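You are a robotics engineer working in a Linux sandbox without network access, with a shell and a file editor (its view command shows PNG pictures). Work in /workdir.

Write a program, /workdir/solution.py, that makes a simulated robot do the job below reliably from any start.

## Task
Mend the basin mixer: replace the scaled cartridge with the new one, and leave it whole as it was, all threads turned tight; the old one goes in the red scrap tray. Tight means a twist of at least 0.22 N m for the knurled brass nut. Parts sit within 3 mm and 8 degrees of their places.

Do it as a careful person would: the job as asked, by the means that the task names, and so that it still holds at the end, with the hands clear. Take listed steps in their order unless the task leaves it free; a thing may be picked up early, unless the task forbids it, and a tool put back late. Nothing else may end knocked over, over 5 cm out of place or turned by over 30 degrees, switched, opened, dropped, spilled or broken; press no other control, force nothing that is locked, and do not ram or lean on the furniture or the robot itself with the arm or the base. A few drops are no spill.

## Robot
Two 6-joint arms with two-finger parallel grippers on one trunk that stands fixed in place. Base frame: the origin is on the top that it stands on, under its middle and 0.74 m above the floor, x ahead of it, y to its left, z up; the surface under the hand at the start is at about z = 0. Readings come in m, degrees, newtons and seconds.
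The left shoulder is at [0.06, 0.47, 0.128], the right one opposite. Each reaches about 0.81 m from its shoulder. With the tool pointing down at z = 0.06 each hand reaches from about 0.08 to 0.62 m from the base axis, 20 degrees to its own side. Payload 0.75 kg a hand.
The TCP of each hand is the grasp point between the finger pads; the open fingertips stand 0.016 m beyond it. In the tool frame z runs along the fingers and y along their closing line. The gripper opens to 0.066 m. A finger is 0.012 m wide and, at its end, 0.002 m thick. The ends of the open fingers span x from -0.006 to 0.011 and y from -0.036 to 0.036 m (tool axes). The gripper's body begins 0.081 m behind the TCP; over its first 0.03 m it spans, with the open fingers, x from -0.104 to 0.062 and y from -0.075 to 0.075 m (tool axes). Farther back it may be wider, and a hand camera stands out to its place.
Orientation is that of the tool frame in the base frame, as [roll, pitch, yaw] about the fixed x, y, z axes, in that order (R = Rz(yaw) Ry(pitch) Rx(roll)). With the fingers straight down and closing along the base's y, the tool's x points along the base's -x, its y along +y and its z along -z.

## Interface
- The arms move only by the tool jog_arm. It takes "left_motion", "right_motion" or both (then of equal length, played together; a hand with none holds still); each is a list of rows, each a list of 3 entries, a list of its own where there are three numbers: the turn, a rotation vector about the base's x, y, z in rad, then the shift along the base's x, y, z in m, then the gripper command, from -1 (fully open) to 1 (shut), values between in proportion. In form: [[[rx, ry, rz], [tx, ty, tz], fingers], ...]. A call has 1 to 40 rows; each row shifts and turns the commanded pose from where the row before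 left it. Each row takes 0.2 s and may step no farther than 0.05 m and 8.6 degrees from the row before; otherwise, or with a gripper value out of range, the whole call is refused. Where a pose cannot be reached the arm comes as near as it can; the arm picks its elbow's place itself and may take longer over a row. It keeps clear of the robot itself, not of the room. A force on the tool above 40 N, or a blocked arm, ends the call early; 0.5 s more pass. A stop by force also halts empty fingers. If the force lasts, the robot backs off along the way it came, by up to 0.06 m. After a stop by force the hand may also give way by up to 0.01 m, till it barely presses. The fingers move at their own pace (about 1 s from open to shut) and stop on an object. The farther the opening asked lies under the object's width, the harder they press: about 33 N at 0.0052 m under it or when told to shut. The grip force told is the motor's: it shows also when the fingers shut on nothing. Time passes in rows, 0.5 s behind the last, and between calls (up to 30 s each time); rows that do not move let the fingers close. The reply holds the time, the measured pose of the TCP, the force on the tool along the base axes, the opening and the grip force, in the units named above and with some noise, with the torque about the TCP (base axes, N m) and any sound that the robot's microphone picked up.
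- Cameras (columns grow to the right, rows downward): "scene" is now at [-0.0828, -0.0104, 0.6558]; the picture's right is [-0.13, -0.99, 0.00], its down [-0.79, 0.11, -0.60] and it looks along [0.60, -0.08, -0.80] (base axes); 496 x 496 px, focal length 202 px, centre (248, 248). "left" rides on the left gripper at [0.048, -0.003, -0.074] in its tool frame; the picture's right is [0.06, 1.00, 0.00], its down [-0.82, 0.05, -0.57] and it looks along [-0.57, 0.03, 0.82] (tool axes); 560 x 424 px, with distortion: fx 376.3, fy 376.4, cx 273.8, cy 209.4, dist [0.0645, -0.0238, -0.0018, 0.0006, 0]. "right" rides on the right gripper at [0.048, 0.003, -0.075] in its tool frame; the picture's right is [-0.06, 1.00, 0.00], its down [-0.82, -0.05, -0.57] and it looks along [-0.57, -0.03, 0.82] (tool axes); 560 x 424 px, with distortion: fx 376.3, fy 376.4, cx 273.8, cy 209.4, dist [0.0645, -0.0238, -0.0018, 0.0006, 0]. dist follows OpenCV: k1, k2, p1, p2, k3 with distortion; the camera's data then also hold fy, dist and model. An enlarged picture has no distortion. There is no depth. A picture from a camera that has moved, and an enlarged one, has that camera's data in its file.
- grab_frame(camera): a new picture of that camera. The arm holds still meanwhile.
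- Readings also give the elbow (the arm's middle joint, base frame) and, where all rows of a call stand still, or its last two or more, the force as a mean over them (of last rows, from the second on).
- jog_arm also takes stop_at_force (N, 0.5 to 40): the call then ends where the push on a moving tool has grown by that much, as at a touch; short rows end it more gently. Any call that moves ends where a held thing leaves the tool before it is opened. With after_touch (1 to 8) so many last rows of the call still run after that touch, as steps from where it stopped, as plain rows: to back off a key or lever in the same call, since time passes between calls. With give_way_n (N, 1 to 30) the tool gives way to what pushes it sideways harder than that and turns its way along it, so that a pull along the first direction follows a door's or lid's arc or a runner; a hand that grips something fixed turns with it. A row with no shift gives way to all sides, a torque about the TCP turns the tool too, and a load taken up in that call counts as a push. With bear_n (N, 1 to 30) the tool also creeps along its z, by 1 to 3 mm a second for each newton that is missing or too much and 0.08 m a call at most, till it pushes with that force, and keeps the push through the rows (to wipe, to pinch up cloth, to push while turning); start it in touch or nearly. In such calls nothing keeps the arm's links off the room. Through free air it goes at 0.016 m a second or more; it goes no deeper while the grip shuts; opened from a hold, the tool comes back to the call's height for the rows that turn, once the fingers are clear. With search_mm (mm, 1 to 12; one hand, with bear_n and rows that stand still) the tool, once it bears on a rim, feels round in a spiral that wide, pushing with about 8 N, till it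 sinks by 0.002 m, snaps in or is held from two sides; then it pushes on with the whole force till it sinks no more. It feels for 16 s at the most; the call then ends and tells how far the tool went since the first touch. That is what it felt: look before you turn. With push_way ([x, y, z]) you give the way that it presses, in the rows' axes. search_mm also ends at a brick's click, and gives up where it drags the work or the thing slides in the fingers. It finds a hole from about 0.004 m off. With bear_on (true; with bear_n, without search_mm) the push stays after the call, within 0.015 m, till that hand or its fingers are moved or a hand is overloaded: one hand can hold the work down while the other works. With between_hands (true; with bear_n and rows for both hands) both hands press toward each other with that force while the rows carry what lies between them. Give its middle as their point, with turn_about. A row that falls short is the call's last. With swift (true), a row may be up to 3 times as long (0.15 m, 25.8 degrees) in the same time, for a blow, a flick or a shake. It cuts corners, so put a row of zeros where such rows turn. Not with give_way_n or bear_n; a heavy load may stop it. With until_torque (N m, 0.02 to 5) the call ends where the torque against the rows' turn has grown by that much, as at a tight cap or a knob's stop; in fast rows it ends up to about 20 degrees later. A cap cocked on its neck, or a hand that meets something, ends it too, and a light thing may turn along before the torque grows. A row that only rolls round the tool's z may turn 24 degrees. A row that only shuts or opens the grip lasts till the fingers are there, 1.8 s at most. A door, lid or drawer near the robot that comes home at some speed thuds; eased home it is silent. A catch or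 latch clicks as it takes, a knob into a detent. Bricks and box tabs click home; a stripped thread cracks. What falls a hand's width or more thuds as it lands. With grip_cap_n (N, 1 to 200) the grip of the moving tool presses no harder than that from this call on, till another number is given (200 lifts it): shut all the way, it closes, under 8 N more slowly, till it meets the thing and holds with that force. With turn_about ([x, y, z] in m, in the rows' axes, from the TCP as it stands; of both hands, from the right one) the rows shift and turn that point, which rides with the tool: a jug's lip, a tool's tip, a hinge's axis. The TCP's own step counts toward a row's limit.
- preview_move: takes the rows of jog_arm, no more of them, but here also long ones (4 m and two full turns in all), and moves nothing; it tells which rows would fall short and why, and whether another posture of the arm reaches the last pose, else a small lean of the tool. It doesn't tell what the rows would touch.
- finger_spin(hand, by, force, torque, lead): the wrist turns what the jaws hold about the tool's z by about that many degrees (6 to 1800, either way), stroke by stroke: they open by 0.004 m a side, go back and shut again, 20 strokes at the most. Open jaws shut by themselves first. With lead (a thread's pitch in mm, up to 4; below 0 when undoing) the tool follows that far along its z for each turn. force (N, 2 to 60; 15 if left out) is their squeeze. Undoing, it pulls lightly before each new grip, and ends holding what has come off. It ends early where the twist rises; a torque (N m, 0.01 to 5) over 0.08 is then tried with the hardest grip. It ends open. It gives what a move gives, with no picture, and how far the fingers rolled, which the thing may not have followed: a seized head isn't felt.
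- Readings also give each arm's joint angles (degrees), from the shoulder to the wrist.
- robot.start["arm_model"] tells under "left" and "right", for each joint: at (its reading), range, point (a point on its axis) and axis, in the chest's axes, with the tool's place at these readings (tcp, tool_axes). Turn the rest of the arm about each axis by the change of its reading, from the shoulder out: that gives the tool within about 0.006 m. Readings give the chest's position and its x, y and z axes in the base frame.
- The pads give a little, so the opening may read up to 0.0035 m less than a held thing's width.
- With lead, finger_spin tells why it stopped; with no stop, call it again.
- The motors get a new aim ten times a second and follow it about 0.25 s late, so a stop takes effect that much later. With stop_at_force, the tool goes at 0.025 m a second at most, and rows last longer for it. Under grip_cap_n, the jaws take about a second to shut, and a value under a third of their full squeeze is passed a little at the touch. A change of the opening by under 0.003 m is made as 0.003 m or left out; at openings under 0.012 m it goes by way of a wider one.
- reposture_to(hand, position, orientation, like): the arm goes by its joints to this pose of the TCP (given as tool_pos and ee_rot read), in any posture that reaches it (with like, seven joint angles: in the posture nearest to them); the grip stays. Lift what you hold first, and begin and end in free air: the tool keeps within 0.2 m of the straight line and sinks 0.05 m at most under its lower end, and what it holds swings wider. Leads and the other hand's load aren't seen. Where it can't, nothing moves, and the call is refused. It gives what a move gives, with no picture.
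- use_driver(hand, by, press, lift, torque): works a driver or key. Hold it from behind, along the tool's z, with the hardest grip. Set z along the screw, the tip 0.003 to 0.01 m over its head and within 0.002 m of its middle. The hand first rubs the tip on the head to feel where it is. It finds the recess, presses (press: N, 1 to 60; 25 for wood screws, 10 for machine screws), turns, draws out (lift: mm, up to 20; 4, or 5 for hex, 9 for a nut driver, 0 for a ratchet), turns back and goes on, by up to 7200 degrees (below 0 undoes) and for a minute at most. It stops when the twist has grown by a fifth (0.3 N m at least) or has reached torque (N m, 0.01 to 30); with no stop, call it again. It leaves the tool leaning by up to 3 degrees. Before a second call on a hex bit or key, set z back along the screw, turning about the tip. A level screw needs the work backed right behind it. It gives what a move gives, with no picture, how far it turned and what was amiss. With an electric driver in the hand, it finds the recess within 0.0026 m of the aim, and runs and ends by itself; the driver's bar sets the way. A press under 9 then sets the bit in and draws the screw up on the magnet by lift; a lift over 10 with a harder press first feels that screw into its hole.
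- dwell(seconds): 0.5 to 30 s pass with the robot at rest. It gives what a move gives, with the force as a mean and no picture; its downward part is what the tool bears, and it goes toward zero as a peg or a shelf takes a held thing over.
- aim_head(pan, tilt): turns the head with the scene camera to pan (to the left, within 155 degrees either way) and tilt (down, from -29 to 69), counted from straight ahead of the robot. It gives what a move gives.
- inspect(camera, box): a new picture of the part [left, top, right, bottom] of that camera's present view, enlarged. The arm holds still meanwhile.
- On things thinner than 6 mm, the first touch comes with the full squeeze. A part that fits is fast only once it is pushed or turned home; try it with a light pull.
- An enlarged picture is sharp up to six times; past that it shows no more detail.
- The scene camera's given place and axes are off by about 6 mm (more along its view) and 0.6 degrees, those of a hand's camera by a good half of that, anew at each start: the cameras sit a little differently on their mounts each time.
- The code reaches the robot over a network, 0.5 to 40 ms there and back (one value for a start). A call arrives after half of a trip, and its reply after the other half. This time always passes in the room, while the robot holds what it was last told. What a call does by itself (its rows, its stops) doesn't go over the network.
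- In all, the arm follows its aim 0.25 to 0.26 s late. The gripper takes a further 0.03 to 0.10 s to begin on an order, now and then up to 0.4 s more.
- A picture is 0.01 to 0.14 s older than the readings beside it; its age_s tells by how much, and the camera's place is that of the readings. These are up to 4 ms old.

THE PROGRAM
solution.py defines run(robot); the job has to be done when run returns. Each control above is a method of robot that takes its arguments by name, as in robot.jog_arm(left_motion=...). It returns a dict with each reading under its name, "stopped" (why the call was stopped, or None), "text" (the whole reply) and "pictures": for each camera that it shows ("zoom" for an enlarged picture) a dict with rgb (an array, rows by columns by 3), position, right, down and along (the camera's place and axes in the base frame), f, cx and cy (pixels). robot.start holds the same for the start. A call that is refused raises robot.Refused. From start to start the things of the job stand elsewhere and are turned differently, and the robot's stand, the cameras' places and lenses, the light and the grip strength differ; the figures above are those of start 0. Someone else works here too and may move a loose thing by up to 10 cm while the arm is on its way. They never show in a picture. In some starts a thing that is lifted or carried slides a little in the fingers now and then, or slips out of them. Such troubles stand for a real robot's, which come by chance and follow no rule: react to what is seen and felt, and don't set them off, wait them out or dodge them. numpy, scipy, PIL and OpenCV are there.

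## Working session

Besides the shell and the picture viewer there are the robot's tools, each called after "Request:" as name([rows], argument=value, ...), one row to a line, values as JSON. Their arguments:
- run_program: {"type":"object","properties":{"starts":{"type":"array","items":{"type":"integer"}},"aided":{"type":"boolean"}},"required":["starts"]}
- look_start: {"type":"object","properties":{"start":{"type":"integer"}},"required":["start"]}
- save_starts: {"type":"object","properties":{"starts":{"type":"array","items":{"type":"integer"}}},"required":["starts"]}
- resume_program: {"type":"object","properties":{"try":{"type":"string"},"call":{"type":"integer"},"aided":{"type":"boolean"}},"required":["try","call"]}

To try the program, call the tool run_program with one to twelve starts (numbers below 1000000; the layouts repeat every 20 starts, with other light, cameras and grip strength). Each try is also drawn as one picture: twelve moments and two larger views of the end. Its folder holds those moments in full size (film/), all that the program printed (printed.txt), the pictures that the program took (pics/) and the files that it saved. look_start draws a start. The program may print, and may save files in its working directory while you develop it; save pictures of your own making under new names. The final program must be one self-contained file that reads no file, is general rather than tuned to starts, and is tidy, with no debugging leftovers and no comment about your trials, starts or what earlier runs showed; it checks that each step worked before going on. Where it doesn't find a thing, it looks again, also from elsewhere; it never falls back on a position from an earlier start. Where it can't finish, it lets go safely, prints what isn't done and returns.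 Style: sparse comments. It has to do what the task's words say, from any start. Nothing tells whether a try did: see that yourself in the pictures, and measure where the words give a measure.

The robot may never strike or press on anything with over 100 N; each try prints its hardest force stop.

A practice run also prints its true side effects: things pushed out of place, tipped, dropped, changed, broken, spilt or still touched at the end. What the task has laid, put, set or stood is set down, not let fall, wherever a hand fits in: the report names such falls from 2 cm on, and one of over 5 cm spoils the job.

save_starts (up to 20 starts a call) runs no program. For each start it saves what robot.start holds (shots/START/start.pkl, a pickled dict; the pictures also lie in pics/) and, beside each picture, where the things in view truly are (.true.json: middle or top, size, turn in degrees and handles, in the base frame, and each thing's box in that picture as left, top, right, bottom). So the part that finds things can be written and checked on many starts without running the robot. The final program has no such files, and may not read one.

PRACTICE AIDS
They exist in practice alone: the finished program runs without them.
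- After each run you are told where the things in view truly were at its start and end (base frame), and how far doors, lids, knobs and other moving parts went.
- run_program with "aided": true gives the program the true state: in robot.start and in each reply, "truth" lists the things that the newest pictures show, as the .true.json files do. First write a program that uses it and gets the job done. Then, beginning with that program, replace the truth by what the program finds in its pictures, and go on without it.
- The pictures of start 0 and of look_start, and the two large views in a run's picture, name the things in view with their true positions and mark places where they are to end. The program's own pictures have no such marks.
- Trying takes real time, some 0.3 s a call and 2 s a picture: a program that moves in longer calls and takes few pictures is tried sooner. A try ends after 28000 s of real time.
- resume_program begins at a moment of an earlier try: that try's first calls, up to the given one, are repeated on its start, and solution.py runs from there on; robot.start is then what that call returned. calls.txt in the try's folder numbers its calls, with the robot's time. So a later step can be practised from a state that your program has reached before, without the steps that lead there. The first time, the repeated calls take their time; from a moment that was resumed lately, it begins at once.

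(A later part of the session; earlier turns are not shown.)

```bash
cd /workdir && cp -r src bak/src_028 && cat sh.sh dev/ed.py dev/off.py dev/a29.py dev/a21.py; ./sh.sh 027_start254 560 660 | cut -c1-230
```

```text
#!/bin/bash
# sh.sh RUN [from to] : compact log; with a call range also the fine steps
f=$(ls -d /workdir/runs/*$1 | tail -1)/out.txt
if [ -z "$2" ]; then grep -v '    \. ' $f; else awk -F'[][]' -v a=$2 -v b=$3 '$2+0>=a && $2+0<=b' $f; fi | sed -e 's/  */ /g; s/\[ /[/g; s/ \]/]/g; s/\. \. /. /; s/steer \. //' | cut -c1-170
def sub(f,a,b):
    f='/workdir/src/'+f+'.py' if '/' not in f else f
    s=open(f).read(); assert s.count(a)==1,(f,a,s.count(a)); open(f,'w').write(s.replace(a,b))
def between(f,a,z,b):
    f='/workdir/src/'+f+'.py' if '/' not in f else f
    s=open(f).read(); i=s.index(a); j=s.index(z,i) if z else len(s); open(f,'w').write(s[:i]+b+s[j:])
# offline helpers: exec src, load logs
import glob,pickle,sys,numpy as np,cv2,time
np.set_printoptions(precision=4,suppress=True,linewidth=200)
for _f in sorted(glob.glob('/workdir/src/*.py')): exec(compile(open(_f).read(),_f,'exec'))
def load(d):
    if not d.startswith('runs') and not d.startswith('/'): d='/workdir/runs/'+d
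    return pickle.load(open(d+'/log.pkl','rb'))
def unpack(p): return dict(p,rgb=cv2.imdecode(p['rgb'],1)) if p['rgb'].ndim<3 else p
class Fake:
    def __init__(s,L):
        s.start=dict(L[0][3]); s.start['pictures']={c:unpack(p) for c,p in s.start['pictures'].items()}
def views(L,cam):
    st=L[0][3]
    for n,name,kw,r in L:
        if 'left_tool_pos' in r: st=r
        if name=='inspect' and kw['camera']==cam:
            v=View(unpack(r['pictures']['zoom']),r['pose'],r['grey']); v.n=n; v.state=st; v.reply=r
            yield v
def truth(r,name):
    for t in r.get('truth',[]):
        if t['name']==name and 'centre' in t: return t
def img(v,k=1):
    im=np.clip(v.rgb*115,0,255).astype(np.uint8)[...,::-1].copy()
    return cv2.resize(im,None,fx=k,fy=k,interpolation=cv2.INTER_CUBIC) if k!=1 else im
def dots(im,px,c=(0,255,0),k=1,r=1):
    for p in np.reshape(px,(-1,2)):
        if np.isfinite(p).all() and abs(p).max()<5000: cv2.circle(im,tuple(np.round(((p+.5)*k-.5)*16).astype(int)),int(r*16),c,-1,cv2.LINE_AA,4)
    return im
def label(im,s): cv2.putText(im,str(s),(3,14),0,.5,(0,255,255),1,cv2.LINE_AA); return im
def montage(ims,cols,w,out='/tmp/m.png'):
    ims=[cv2.resize(i,(w,int(i.shape[0]*w/i.shape[1])),interpolation=cv2.INTER_AREA) for i in ims]
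    h=max(i.shape[0] for i in ims); rows=-(-len(ims)//cols); M=np.zeros((rows*h,cols*w,3),np.uint8)
    for k,i in enumerate(ims): M[k//cols*h:k//cols*h+i.shape[0],k%cols*w:k%cols*w+w]=i
    cv2.imwrite(out,M)
def plot(series,out='/tmp/m.png',W=1800,H=260):
    ims=[]
    for name,x,ys in series:
        im=np.full((H,W,3),255,np.uint8); x=np.array(x,float); ys=[np.array(y,float) for y in ys]
        lo=min(np.nanmin(y) for y in ys); hi=max(np.nanmax(y) for y in ys)
        px=lambda v:((v-x.min())/(np.ptp(x)+1e-9)*(W-60)+50).astype(int); py=lambda v:(H-15-(v-lo)/(hi-lo+1e-9)*(H-30)).astype(int)
        st=10**np.floor(np.log10((hi-lo)/2.5+1e-9)); st*=5 if (hi-lo)/st>14 else 1
        for g in np.arange(np.ceil(lo/st),hi/st)*st: cv2.line(im,(50,int(py(g))),(W,int(py(g))),(200,200,200) if abs(g)>1e-9 else (90,90,90)); cv2.putText(im,f'{g:.3g}',(2,int(py(g))+4),0,.4,(0,0,0))
        for g in np.linspace(x.min(),x.max(),16): cv2.putText(im,f'{g:.0f}',(int(px(g))-8,H-2),0,.4,(0,0,0))
        for y,c in zip(ys,[(0,0,255),(255,0,0),(0,150,0),(0,0,0),(200,0,200)]): cv2.polylines(im,[np.c_[px(x),py(y)].astype(np.int32)],False,c,1,cv2.LINE_AA)
        cv2.putText(im,name,(60,12),0,.5,(0,0,0)); ims.append(im)
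    cv2.imwrite(out,np.vstack(ims))
import re
NAMES={'lever':'mixer lever','cover':'chrome cover','nut':'knurled brass nut','old cartridge':'scaled cartridge','new cartridge':'new cartridge'}
def run_mixer(d):
    m=re.search(r'survey mixer \[\s*(\S+)\s+(\S+)\s+\S+\s*\] lean \S+ yaw (\S+)',open(d+'/out.txt').read())
    return frame((float(m[1])/1e3,float(m[2])/1e3,0),rot(Z*float(m[3])*DEG))
def unclear(v):
    if 'clear' in v.reply: v.clear=np.unpackbits(v.reply['clear'])[:v.clear.size].reshape(v.clear.shape)>0
    return v
def true_centre(L,mixer,t): return apply(mixer,np.array(t['centre'])-flat(truth(L[0][3],'chrome cover')['centre']))
def box_centre(part,pose): return apply(pose,(part.hull.min(0)+part.hull.max(0))/2)
# re-run search on given views and draw: a29.py run:n ...
exec(open('/workdir/dev/off.py').read())
ims=[]
for arg in sys.argv[1:]:
    d,n=arg.split(':'); d='/workdir/runs/'+d; n=int(n)
    L=load(d); sc=Scene(None); sc.mixer=run_mixer(d); P={p.name:p for p in sc.parts}; txt=open(d+'/out.txt').read()
    S={int(m[1]):np.array(m[2].split(),float)/1e3 for m in re.finditer(r'\[(\d+)\] search \[([^\]]*)\]',txt)}
    v=unclear([v for c in('left','right','scene') for v in views(L[:1]+L[n:n+1],c)][0]); part=P[v.reply['tracks'][0][0]]
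    f=sc.search(v,part,S[n],4*DEG); t=truth(v.reply,NAMES[part.name]); print(S[n],true_centre(L,sc.mixer,t),f[1:],f.pose is not None and (box_centre(part,f.pose),lean_of(f.pose)/DEG))
    im=img(v)
    if f.pose is not None: dots(im,v.project(apply(f.pose,part.contour(apply(inv(f.pose),v.pose[:3,3]))[0])))
    ims.append(label(im,arg))
montage(ims,len(ims),496)
# a21.py RUN n n n ... : pictures with tracker results drawn
exec(open('/workdir/dev/off.py').read())
ims=[]; P={p.name:p for p in make_parts()}
for arg in sys.argv[3:]:
    run,ns=arg.split(':'); ns=[int(n) for n in ns.split(',')]
    L=load(run)
    V=sorted([v for c in('left','right','scene') for v in views(L,c) if v.n in ns],key=lambda v:v.n)
    for v in V:
        im=img(v); s=''
        T=v.reply.get('tracks',[])
        if T:
            name,p0,(pose,q),*_=max(T,key=lambda t:t[5] if len(t)>5 else t[2][1])
            pts,_=P[name].contour(apply(inv(pose),v.pose[:3,3])); dots(im,v.project(apply(pose,pts))); s=f'{name} {q:.2f}'
        ims.append(label(im,f'{run[-3:]} {v.n} {s}'))
montage(ims,int(sys.argv[1]),int(sys.argv[2]))
[561] roll . 163.0 q6=149.5 F=[-2.9 -4.6 -1.6] Tz=0.03 w=58.6 pad=[300.9 -0.8 137.2] tilt=1.6 
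[562] miss=[0.6 -1.8 0.] step=0.0 at=[300.8 -4.1 137.9] F=[-0.4 -1. 0.7] w=58.6 
[563] miss=[0.8 -1.1 0.] step=0.0 at=[301.3 -5.1 137.9] F=[-1.7 -2.3 -0.3] w=58.6 
[564] close_on F=[1.2 1.2 4.7] Tz=-0.02 w=46.8 pad=[300.9 -2.6 137.8] tilt=2.2 load=[301. -4.7 125.9] lean 0.3 yaw -0.9 
[565] roll . -300.0 q6=-149.7 F=[-3.9 -5.9 -3.8] Tz=-0.06 w=46.8 pad=[302.5 -4. 137.9] tilt=2.4 load=[300.9 -5.5 126.] lean 2.1 yaw -61.3 
[567] roll . 300.3 q6=149.8 F=[-1.3 -2.6 -1.3] Tz=0.02 w=58.8 pad=[302.2 -3.5 136.5] tilt=2.6 
[568] miss=[-0.7 0.8 0.] step=0.0 at=[301.9 -5.9 136.7] F=[-1.4 -1.2 -0.4] w=58.8 
[569] miss=[-0.3 0.7 0.] step=0.0 at=[301.7 -5.2 138.2] F=[-3.3 -5.3 -2.2] w=58.8 
[570] close_on F=[-0.8 -2.2 0.2] Tz=0.02 w=46.8 pad=[300.8 -2.1 138.1] tilt=2.2 load=[300.8 -4.7 127.2] lean 0.3 yaw -60.9 
[571] roll . -300.0 q6=-149.3 F=[-4. -8. -7.6] Tz=-0.05 w=46.8 pad=[303.1 -3.6 138.6] tilt=2.2 load=[301. -5.2 127.6] lean 1.7 yaw -121.3 
[573] roll . 299.8 q6=149.7 F=[-0.8 -0.6 -0.2] Tz=0.02 w=58.8 pad=[301.5 -1.5 139.6] tilt=2.0 
[574] miss=[-0.1 -0.8 0.] step=1.7 at=[301.6 -4. 139.7] F=[-1. -1.1 -0.5] w=58.8 
[575] miss=[-0.1 -0.8 0.] step=1.7 at=[300.8 -5.4 136.2] F=[2.7 6. 1.3] w=58.8 
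[575] advance left=-0.8 limit=9 F=[2.7 6. 1.3] Tz=0.01 w=58.8 pad=[300.7 -2.9 136.1] tilt=2.5 
[576] miss=[0.7 0.2 0.] step=0.0 at=[301.4 -6.2 136.4] F=[-3.1 -5.6 -1.7] w=58.8 
[577] miss=[0.1 1. 0.] step=0.0 at=[301.9 -5. 135.7] F=[2.3 3.8 1.6] w=58.8 
[578] close_on F=[2.8 5.3 2.3] Tz=0.01 w=46.2 pad=[300.7 -2.3 135.2] tilt=2.2 load=[300.6 -4.7 128.4] lean 0.3 yaw -120.9 
[579] roll . -300.0 q6=-149.4 F=[-5. -8.4 -8.2] Tz=-0.03 w=46.2 pad=[303.3 -3.7 136.6] tilt=2.2 load=[301.3 -5. 129.7] lean 1.8 yaw 178.6 
[581] roll . 299.9 q6=149.5 F=[-2.7 -3.8 -2.1] Tz=0.0 w=58.2 pad=[301.1 -3. 136.7] tilt=2.5 
[582] close_on F=[1.8 0.8 0.4] Tz=0.02 w=46.8 pad=[300.7 -2.5 137.1] tilt=2.4 load=[300.7 -4.7 129.7] lean 0.3 yaw 179.1 
[583] roll . -300.0 q6=-149.8 F=[-2.8 -5.2 -2.5] Tz=-0.02 w=46.2 pad=[303. -3.6 142.] tilt=1.9 load=[301.3 -4.8 134.6] lean 2.0 yaw 119.0 
[584] miss=[0. 0. 0.] step=8.0 at=[301.7 -4.3 138.1] F=[-3.5 -7.1 -2.3] w=46.2 
[585] miss=[-0.4 -0.3 0.] step=5.5 at=[301.3 -4.4 142.5] F=[-3.4 -7.7 -3.3] w=46.2 
[586] miss=[-0. -0. 0.] step=7.8 at=[300.9 -5.3 151.3] F=[-3.6 -7.2 -3.5] w=46.2 
[587] miss=[0.2 0.4 0.] step=5.4 at=[301.6 -4.3 157.5] F=[-3. -7.6 -2.7] w=46.2 
[588] miss=[-0.3 -0.2 0.] step=5.8 at=[302. -4. 163.8] F=[-3.7 -7.8 -3.3] w=46.2 
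[589] miss=[-0.6 -0.4 0.] step=4.6 at=[301.2 -5.1 166.9] F=[-2.9 -6.5 -3.3] w=46.2 
[590] miss=[-0. 0.3 0.] step=6.1 at=[302.7 -3.8 173.9] F=[-2.9 -3.5 -1.] w=46.2 
[591] miss=[-1.1 -0.6 0.] step=3.6 at=[301. -4.9 175.2] F=[-1.3 -2.5 -2.1] w=46.2 
[592] miss=[0. 0. 0.] step=7.8 at=[301. -4.9 175.2] F=[-1.9 -2.9 -1.4] w=46.2 
[593] miss=[0. 0. 0.] step=7.8 at=[300.5 -5.9 170.3] F=[1.8 3.6 0.5] w=46.2 
[594] miss=[0.5 0.9 0.] step=3.9 at=[300. -6.7 182.4] F=[-1. -2.2 -0.5] w=46.2 
[595] miss=[0.9 1.4 0.] step=1.2 at=[300.9 -5.1 174.6] F=[1.1 2. -0.3] w=46.2 
[596] miss=[0.2 0.3 0.] step=5.9 at=[300.6 -6.7 185.5] F=[-1.2 -1.7 -0.1] w=46.2 
[596] advance left=-1.5 limit=12 F=[-1.2 -1.7 -0.1] Tz=0.0 w=46.2 pad=[302.3 -5.7 197.] tilt=1.4 load=[300.6 -6.7 185.5] lean 0.8 yaw 120.2 
[596] lift F=[-1.2 -1.7 -0.1] Tz=0.0 w=46.2 pad=[302.3 -5.7 197.] tilt=1.4 load=[300.6 -6.7 185.5] lean 0.8 yaw 120.2 
[597] STOP stopped in row 5 (right hand): the held thing left the tool; the commanded pose is now the measured one
[597] ! travel Retry it slipped out of the fingers
[597] PRINT The nut: it slipped out of the fingers; trying again.
[597] relax F=[-0.7 -2.6 -0.6] Tz=-0.02 w=0.0 pad=[235.3 -36. 160.] tilt=3.1 
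[599] back_off F=[-2.8 -6.4 -2.7] Tz=0.02 w=66.0 pad=[235.7 -35.2 197.9] tilt=2.6 
[599] let_go F=[-2.8 -6.4 -2.7] Tz=0.02 w=66.0 pad=[235.7 -35.2 197.9] tilt=2.6 
[601] travel F=[-1.8 0.5 -2.] Tz=0.05 w=66.0 pad=[275.5 -468.7 289.9] tilt=0.8 
[602] tray [271.7 -193.8 0.] lean 0.0 yaw -106.3
[603] search [302. -5. 140.] q=0.78 E=0.09 [300.4 -13.1 125.7] lean 14.4 yaw -0.4 TRUE c=[292.4 -16. 157.] foot=0.129 tilt=54 yaw=30.0 cpu 1.8
[604] search [416. -36. 0.] q=0.74 E=0.13 [398.7 -21.2 27.] lean 107.4 yaw 136.5 TRUE c=[292.4 -16. 157.] foot=0.129 tilt=54 yaw=30.0 cpu 5.6
[605] search [433. 55. 0.] q=0.00 E=-1.00 None TRUE c=[292.4 -16. 157.] foot=0.129 tilt=54 yaw=30.0 cpu 5.5
[605] find nut [398.7 -21.2 27.] lean 107.4 yaw 136.5 TRUE c=[292.4 -16. 157.] foot=0.129 tilt=54 yaw=30.0 cpu 13.3
[605] STAGE flip nut
[605] stopover 19.2 [433.6 -202.7 22.3] lean 72.6 yaw 76.5 cpu 32.5
[605] > reach_for right nut at [407.7 -34.7 21.9] lean 72.6 yaw -43.5 pitch 80 q=[49. 61. 37. 8. 84. 103.]
[606] travel F=[-6.6 -7.5 -0.6] Tz=0.06 w=66.0 pad=[412.5 -35. 69.7] tilt=7.9 
[608] ! examine Retry it is not where it was
[608] ! reach_for Retry it is not where it was
[608] STAGE failed it is not where it was
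[608] relax F=[-6.3 -6.7 -1.] Tz=0.0 w=66.0 pad=[412.5 -35. 69.7] tilt=7.9 
[609] let_go F=[-4.4 -6.7 -0.9] Tz=0.05 w=66.0 pad=[412.4 -34.8 69.7] tilt=7.9 
[610] travel F=[1.3 -0.5 -1.1] Tz=0.02 w=66.0 pad=[280.5 -470.5 284.9] tilt=0.7 
[611] tray [271. -193.7 -0.] lean 0.0 yaw 72.5
[612] search [415. -36. 0.] q=0.73 E=0.13 [399.3 -21.4 26.1] lean 106.7 yaw 140.5 TRUE c=[292.4 -16. 157.] foot=0.129 tilt=54 yaw=30.0 cpu 5.9
[613] search [433. 55. 0.] q=0.00 E=-1.00 None TRUE c=[292.4 -16. 157.] foot=0.129 tilt=54 yaw=30.0 cpu 6.0
[614] travel F=[-4.3 -5.8 -3.7] Tz=0.02 w=66.0 pad=[364. -102.7 228.7] tilt=0.4 
[616] search [415. -36. 0.] q=0.00 E=-1.00 None cpu 5.0
[616] search [415. -36. 0.] q=0.00 E=-1.00 None cpu 5.4
[617] travel F=[2. 1.2 1.2] Tz=0.03 w=66.0 pad=[280.5 -470.1 289.1] tilt=0.1 
[618] travel F=[-3.5 5.2 -3.6] Tz=0.0 w=24.0 pad=[377.3 121.2 231.5] tilt=0.4 
[620] search [433. 55. 0.] q=0.00 E=-1.00 None cpu 5.4
[620] search [433. 55. 0.] q=0.00 E=-1.00 None cpu 5.6
[621] travel F=[2.2 0. 1.4] Tz=0.03 w=24.0 pad=[276.8 470. 292.1] tilt=0.2 
[622] travel F=[-3.5 -5.7 -4.1] Tz=-0.03 w=66.0 pad=[309.8 -79.2 228.] tilt=0.3 
[624] search [351. -6. 0.] q=0.00 E=-1.00 None TRUE c=[292.4 -16. 157.] foot=0.129 tilt=54 yaw=30.0 cpu 4.9
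[624] search [351. -6. 0.] q=0.00 E=-1.00 None TRUE c=[292.4 -16. 157.] foot=0.129 tilt=54 yaw=30.0 cpu 4.8
[625] travel F=[3.6 6.4 1.3] Tz=-0.04 w=66.0 pad=[287.9 -75.3 219.7] tilt=1.1 
[627] search [326. -6. 36.] q=0.70 E=0.03 [329.9 36.7 59.] lean 89.1 yaw -68.1 TRUE c=[292.4 -16. 157.] foot=0.129 tilt=54 yaw=30.0 cpu 5.2
[627] search [326. -6. 36.] q=0.00 E=-1.00 None TRUE c=[292.4 -16. 157.] foot=0.129 tilt=54 yaw=30.0 cpu 5.3
[628] travel F=[-4.2 -6.2 -4.3] Tz=-0.01 w=66.0 pad=[339.4 -76.2 228.] tilt=0.2 
[630] search [386. -7. 0.] q=0.00 E=-1.00 None TRUE c=[292.4 -16. 157.] foot=0.129 tilt=54 yaw=30.0 cpu 5.3
[630] search [386. -7. 0.] q=0.00 E=-1.00 None TRUE c=[292.4 -16. 157.] foot=0.129 tilt=54 yaw=30.0 cpu 5.0
[631] travel F=[4.6 7.8 3.] Tz=-0.03 w=66.0 pad=[316.8 -76.5 219.6] tilt=1.1 
[633] search [358. -6. 36.] q=0.81 E=0.03 [330.6 -10.2 57.] lean 76.1 yaw 3.5 TRUE c=[292.4 -16. 157.] foot=0.129 tilt=54 yaw=30.0 cpu 5.2
[633] search [358. -6. 36.] q=0.73 E=0.03 [346.8 -10.9 67.] lean 103.2 yaw -70.6 TRUE c=[292.4 -16. 157.] foot=0.129 tilt=54 yaw=30.0 cpu 5.2
[634] travel F=[-5.1 -6.1 -3.3] Tz=0.01 w=66.0 pad=[375.5 -73.9 229.6] tilt=2.9 
[636] search [426. -7. 0.] q=0.00 E=-1.00 None cpu 5.3
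[636] search [426. -7. 0.] q=0.00 E=-1.00 None cpu 5.5
[637] travel F=[0.8 0.5 -0.4] Tz=-0.03 w=66.0 pad=[279.5 -469.7 288.7] tilt=0.4 
[638] travel F=[-3. 4. -2.6] Tz=0.02 w=24.0 pad=[300.4 131.8 232.7] tilt=0.3 
[640] search [352. 62. 0.] q=0.00 E=-1.00 None cpu 5.2
[640] search [352. 62. 0.] q=0.00 E=-1.00 None cpu 5.1
[641] travel F=[4.7 -5.1 2.7] Tz=0.01 w=24.0 pad=[281.6 126.5 228.1] tilt=1.1 
[643] search [327. 58. 36.] q=0.90 E=0.03 [340.9 49.4 62.8] lean 104.0 yaw 3.0 cpu 5.1
[643] search [327. 58. 36.] q=0.94 E=0.04 [325.2 51.6 62.3] lean 71.5 yaw 26.8 cpu 5.0
[644] travel F=[3.3 -4.3 1.7] Tz=0.03 w=24.0 pad=[298.6 179. 229.4] tilt=1.0 
[646] search [353. 118. 0.] q=0.00 E=-1.00 None cpu 5.0
[646] search [353. 118. 0.] q=0.00 E=-1.00 None cpu 5.5
[647] travel F=[0.6 -0.7 -1.3] Tz=0.0 w=24.0 pad=[276. 469.5 290.1] tilt=0.8 
[648] travel F=[-0.7 -2.1 -0.8] Tz=-0.06 w=66.0 pad=[211.4 -285. 231.7] tilt=0.3 
[650] search [264. -218. 4.] q=0.00 E=-1.00 None cpu 5.0
[650] search [264. -218. 4.] q=0.00 E=-1.00 None cpu 5.0
[651] travel F=[-1.9 -1.9 -2.] Tz=0.02 w=66.0 pad=[228.3 -239.8 227.9] tilt=0.3 
[653] search [279. -170. 4.] q=0.00 E=-1.00 None cpu 5.2
[653] search [279. -170. 4.] q=0.00 E=-1.00 None cpu 4.9
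[653] ! find Failed the nut was not found
[653] PRINT Stopped: the nut was not found. Not done: flip; right.
[653] relax F=[-1.9 -3. -2.2] Tz=0.0 w=66.0 pad=[228.7 -239.4 228.1] tilt=0.3 
[654] let_go F=[-1. -1.5 -0.6] Tz=-0.02 w=66.0 pad=[229.1 -238.5 229.1] tilt=0.3 
[655] travel F=[-1.8 -0.1 -2.5] Tz=-0.01 w=66.0 pad=[276.1 -471.4 288.5] tilt=0.2 
[655] cpu 929.7 wall 2108
```

View /workdir/runs/028_start273/film.png

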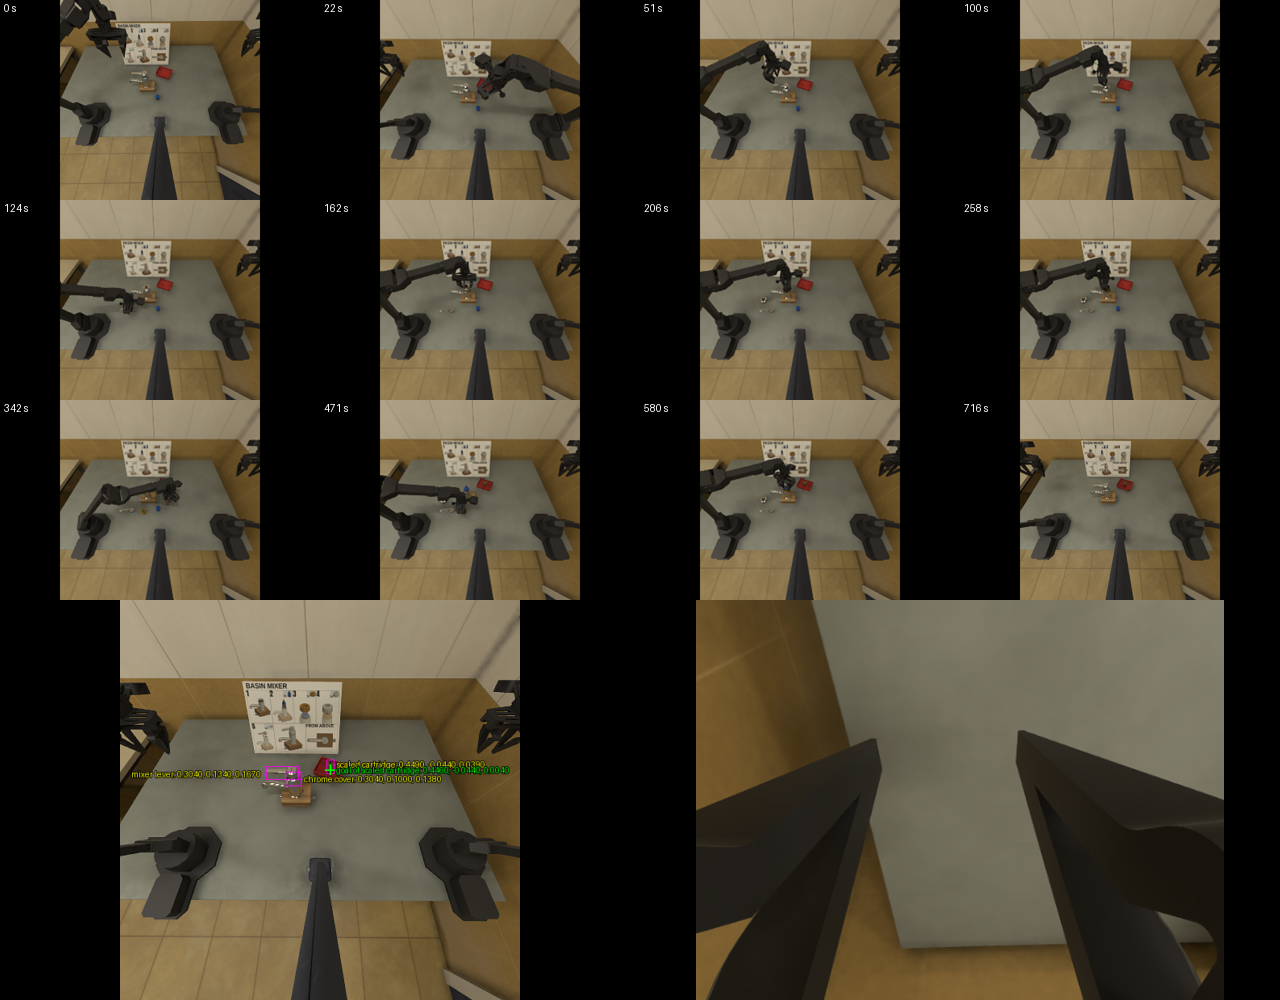

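```bash
cd /workdir && cat dev/a22.py && python3 dev/a22.py 3 500 027_start254:603,604,624,627,630,633
```

```text
# raw pictures: a22.py cols w run:n,n
exec(open('/workdir/dev/off.py').read())
ims=[]
for arg in sys.argv[3:]:
    run,ns=arg.split(':'); ns=[int(n) for n in ns.split(',')]
    L=load(run)
    for v in sorted([v for c in('left','right','scene') for v in views(L,c) if v.n in ns],key=lambda v:v.n): ims.append(label(img(v),f'{run[-3:]} {v.n} {v.size}'))
montage(ims,int(sys.argv[1]),int(sys.argv[2]))
```

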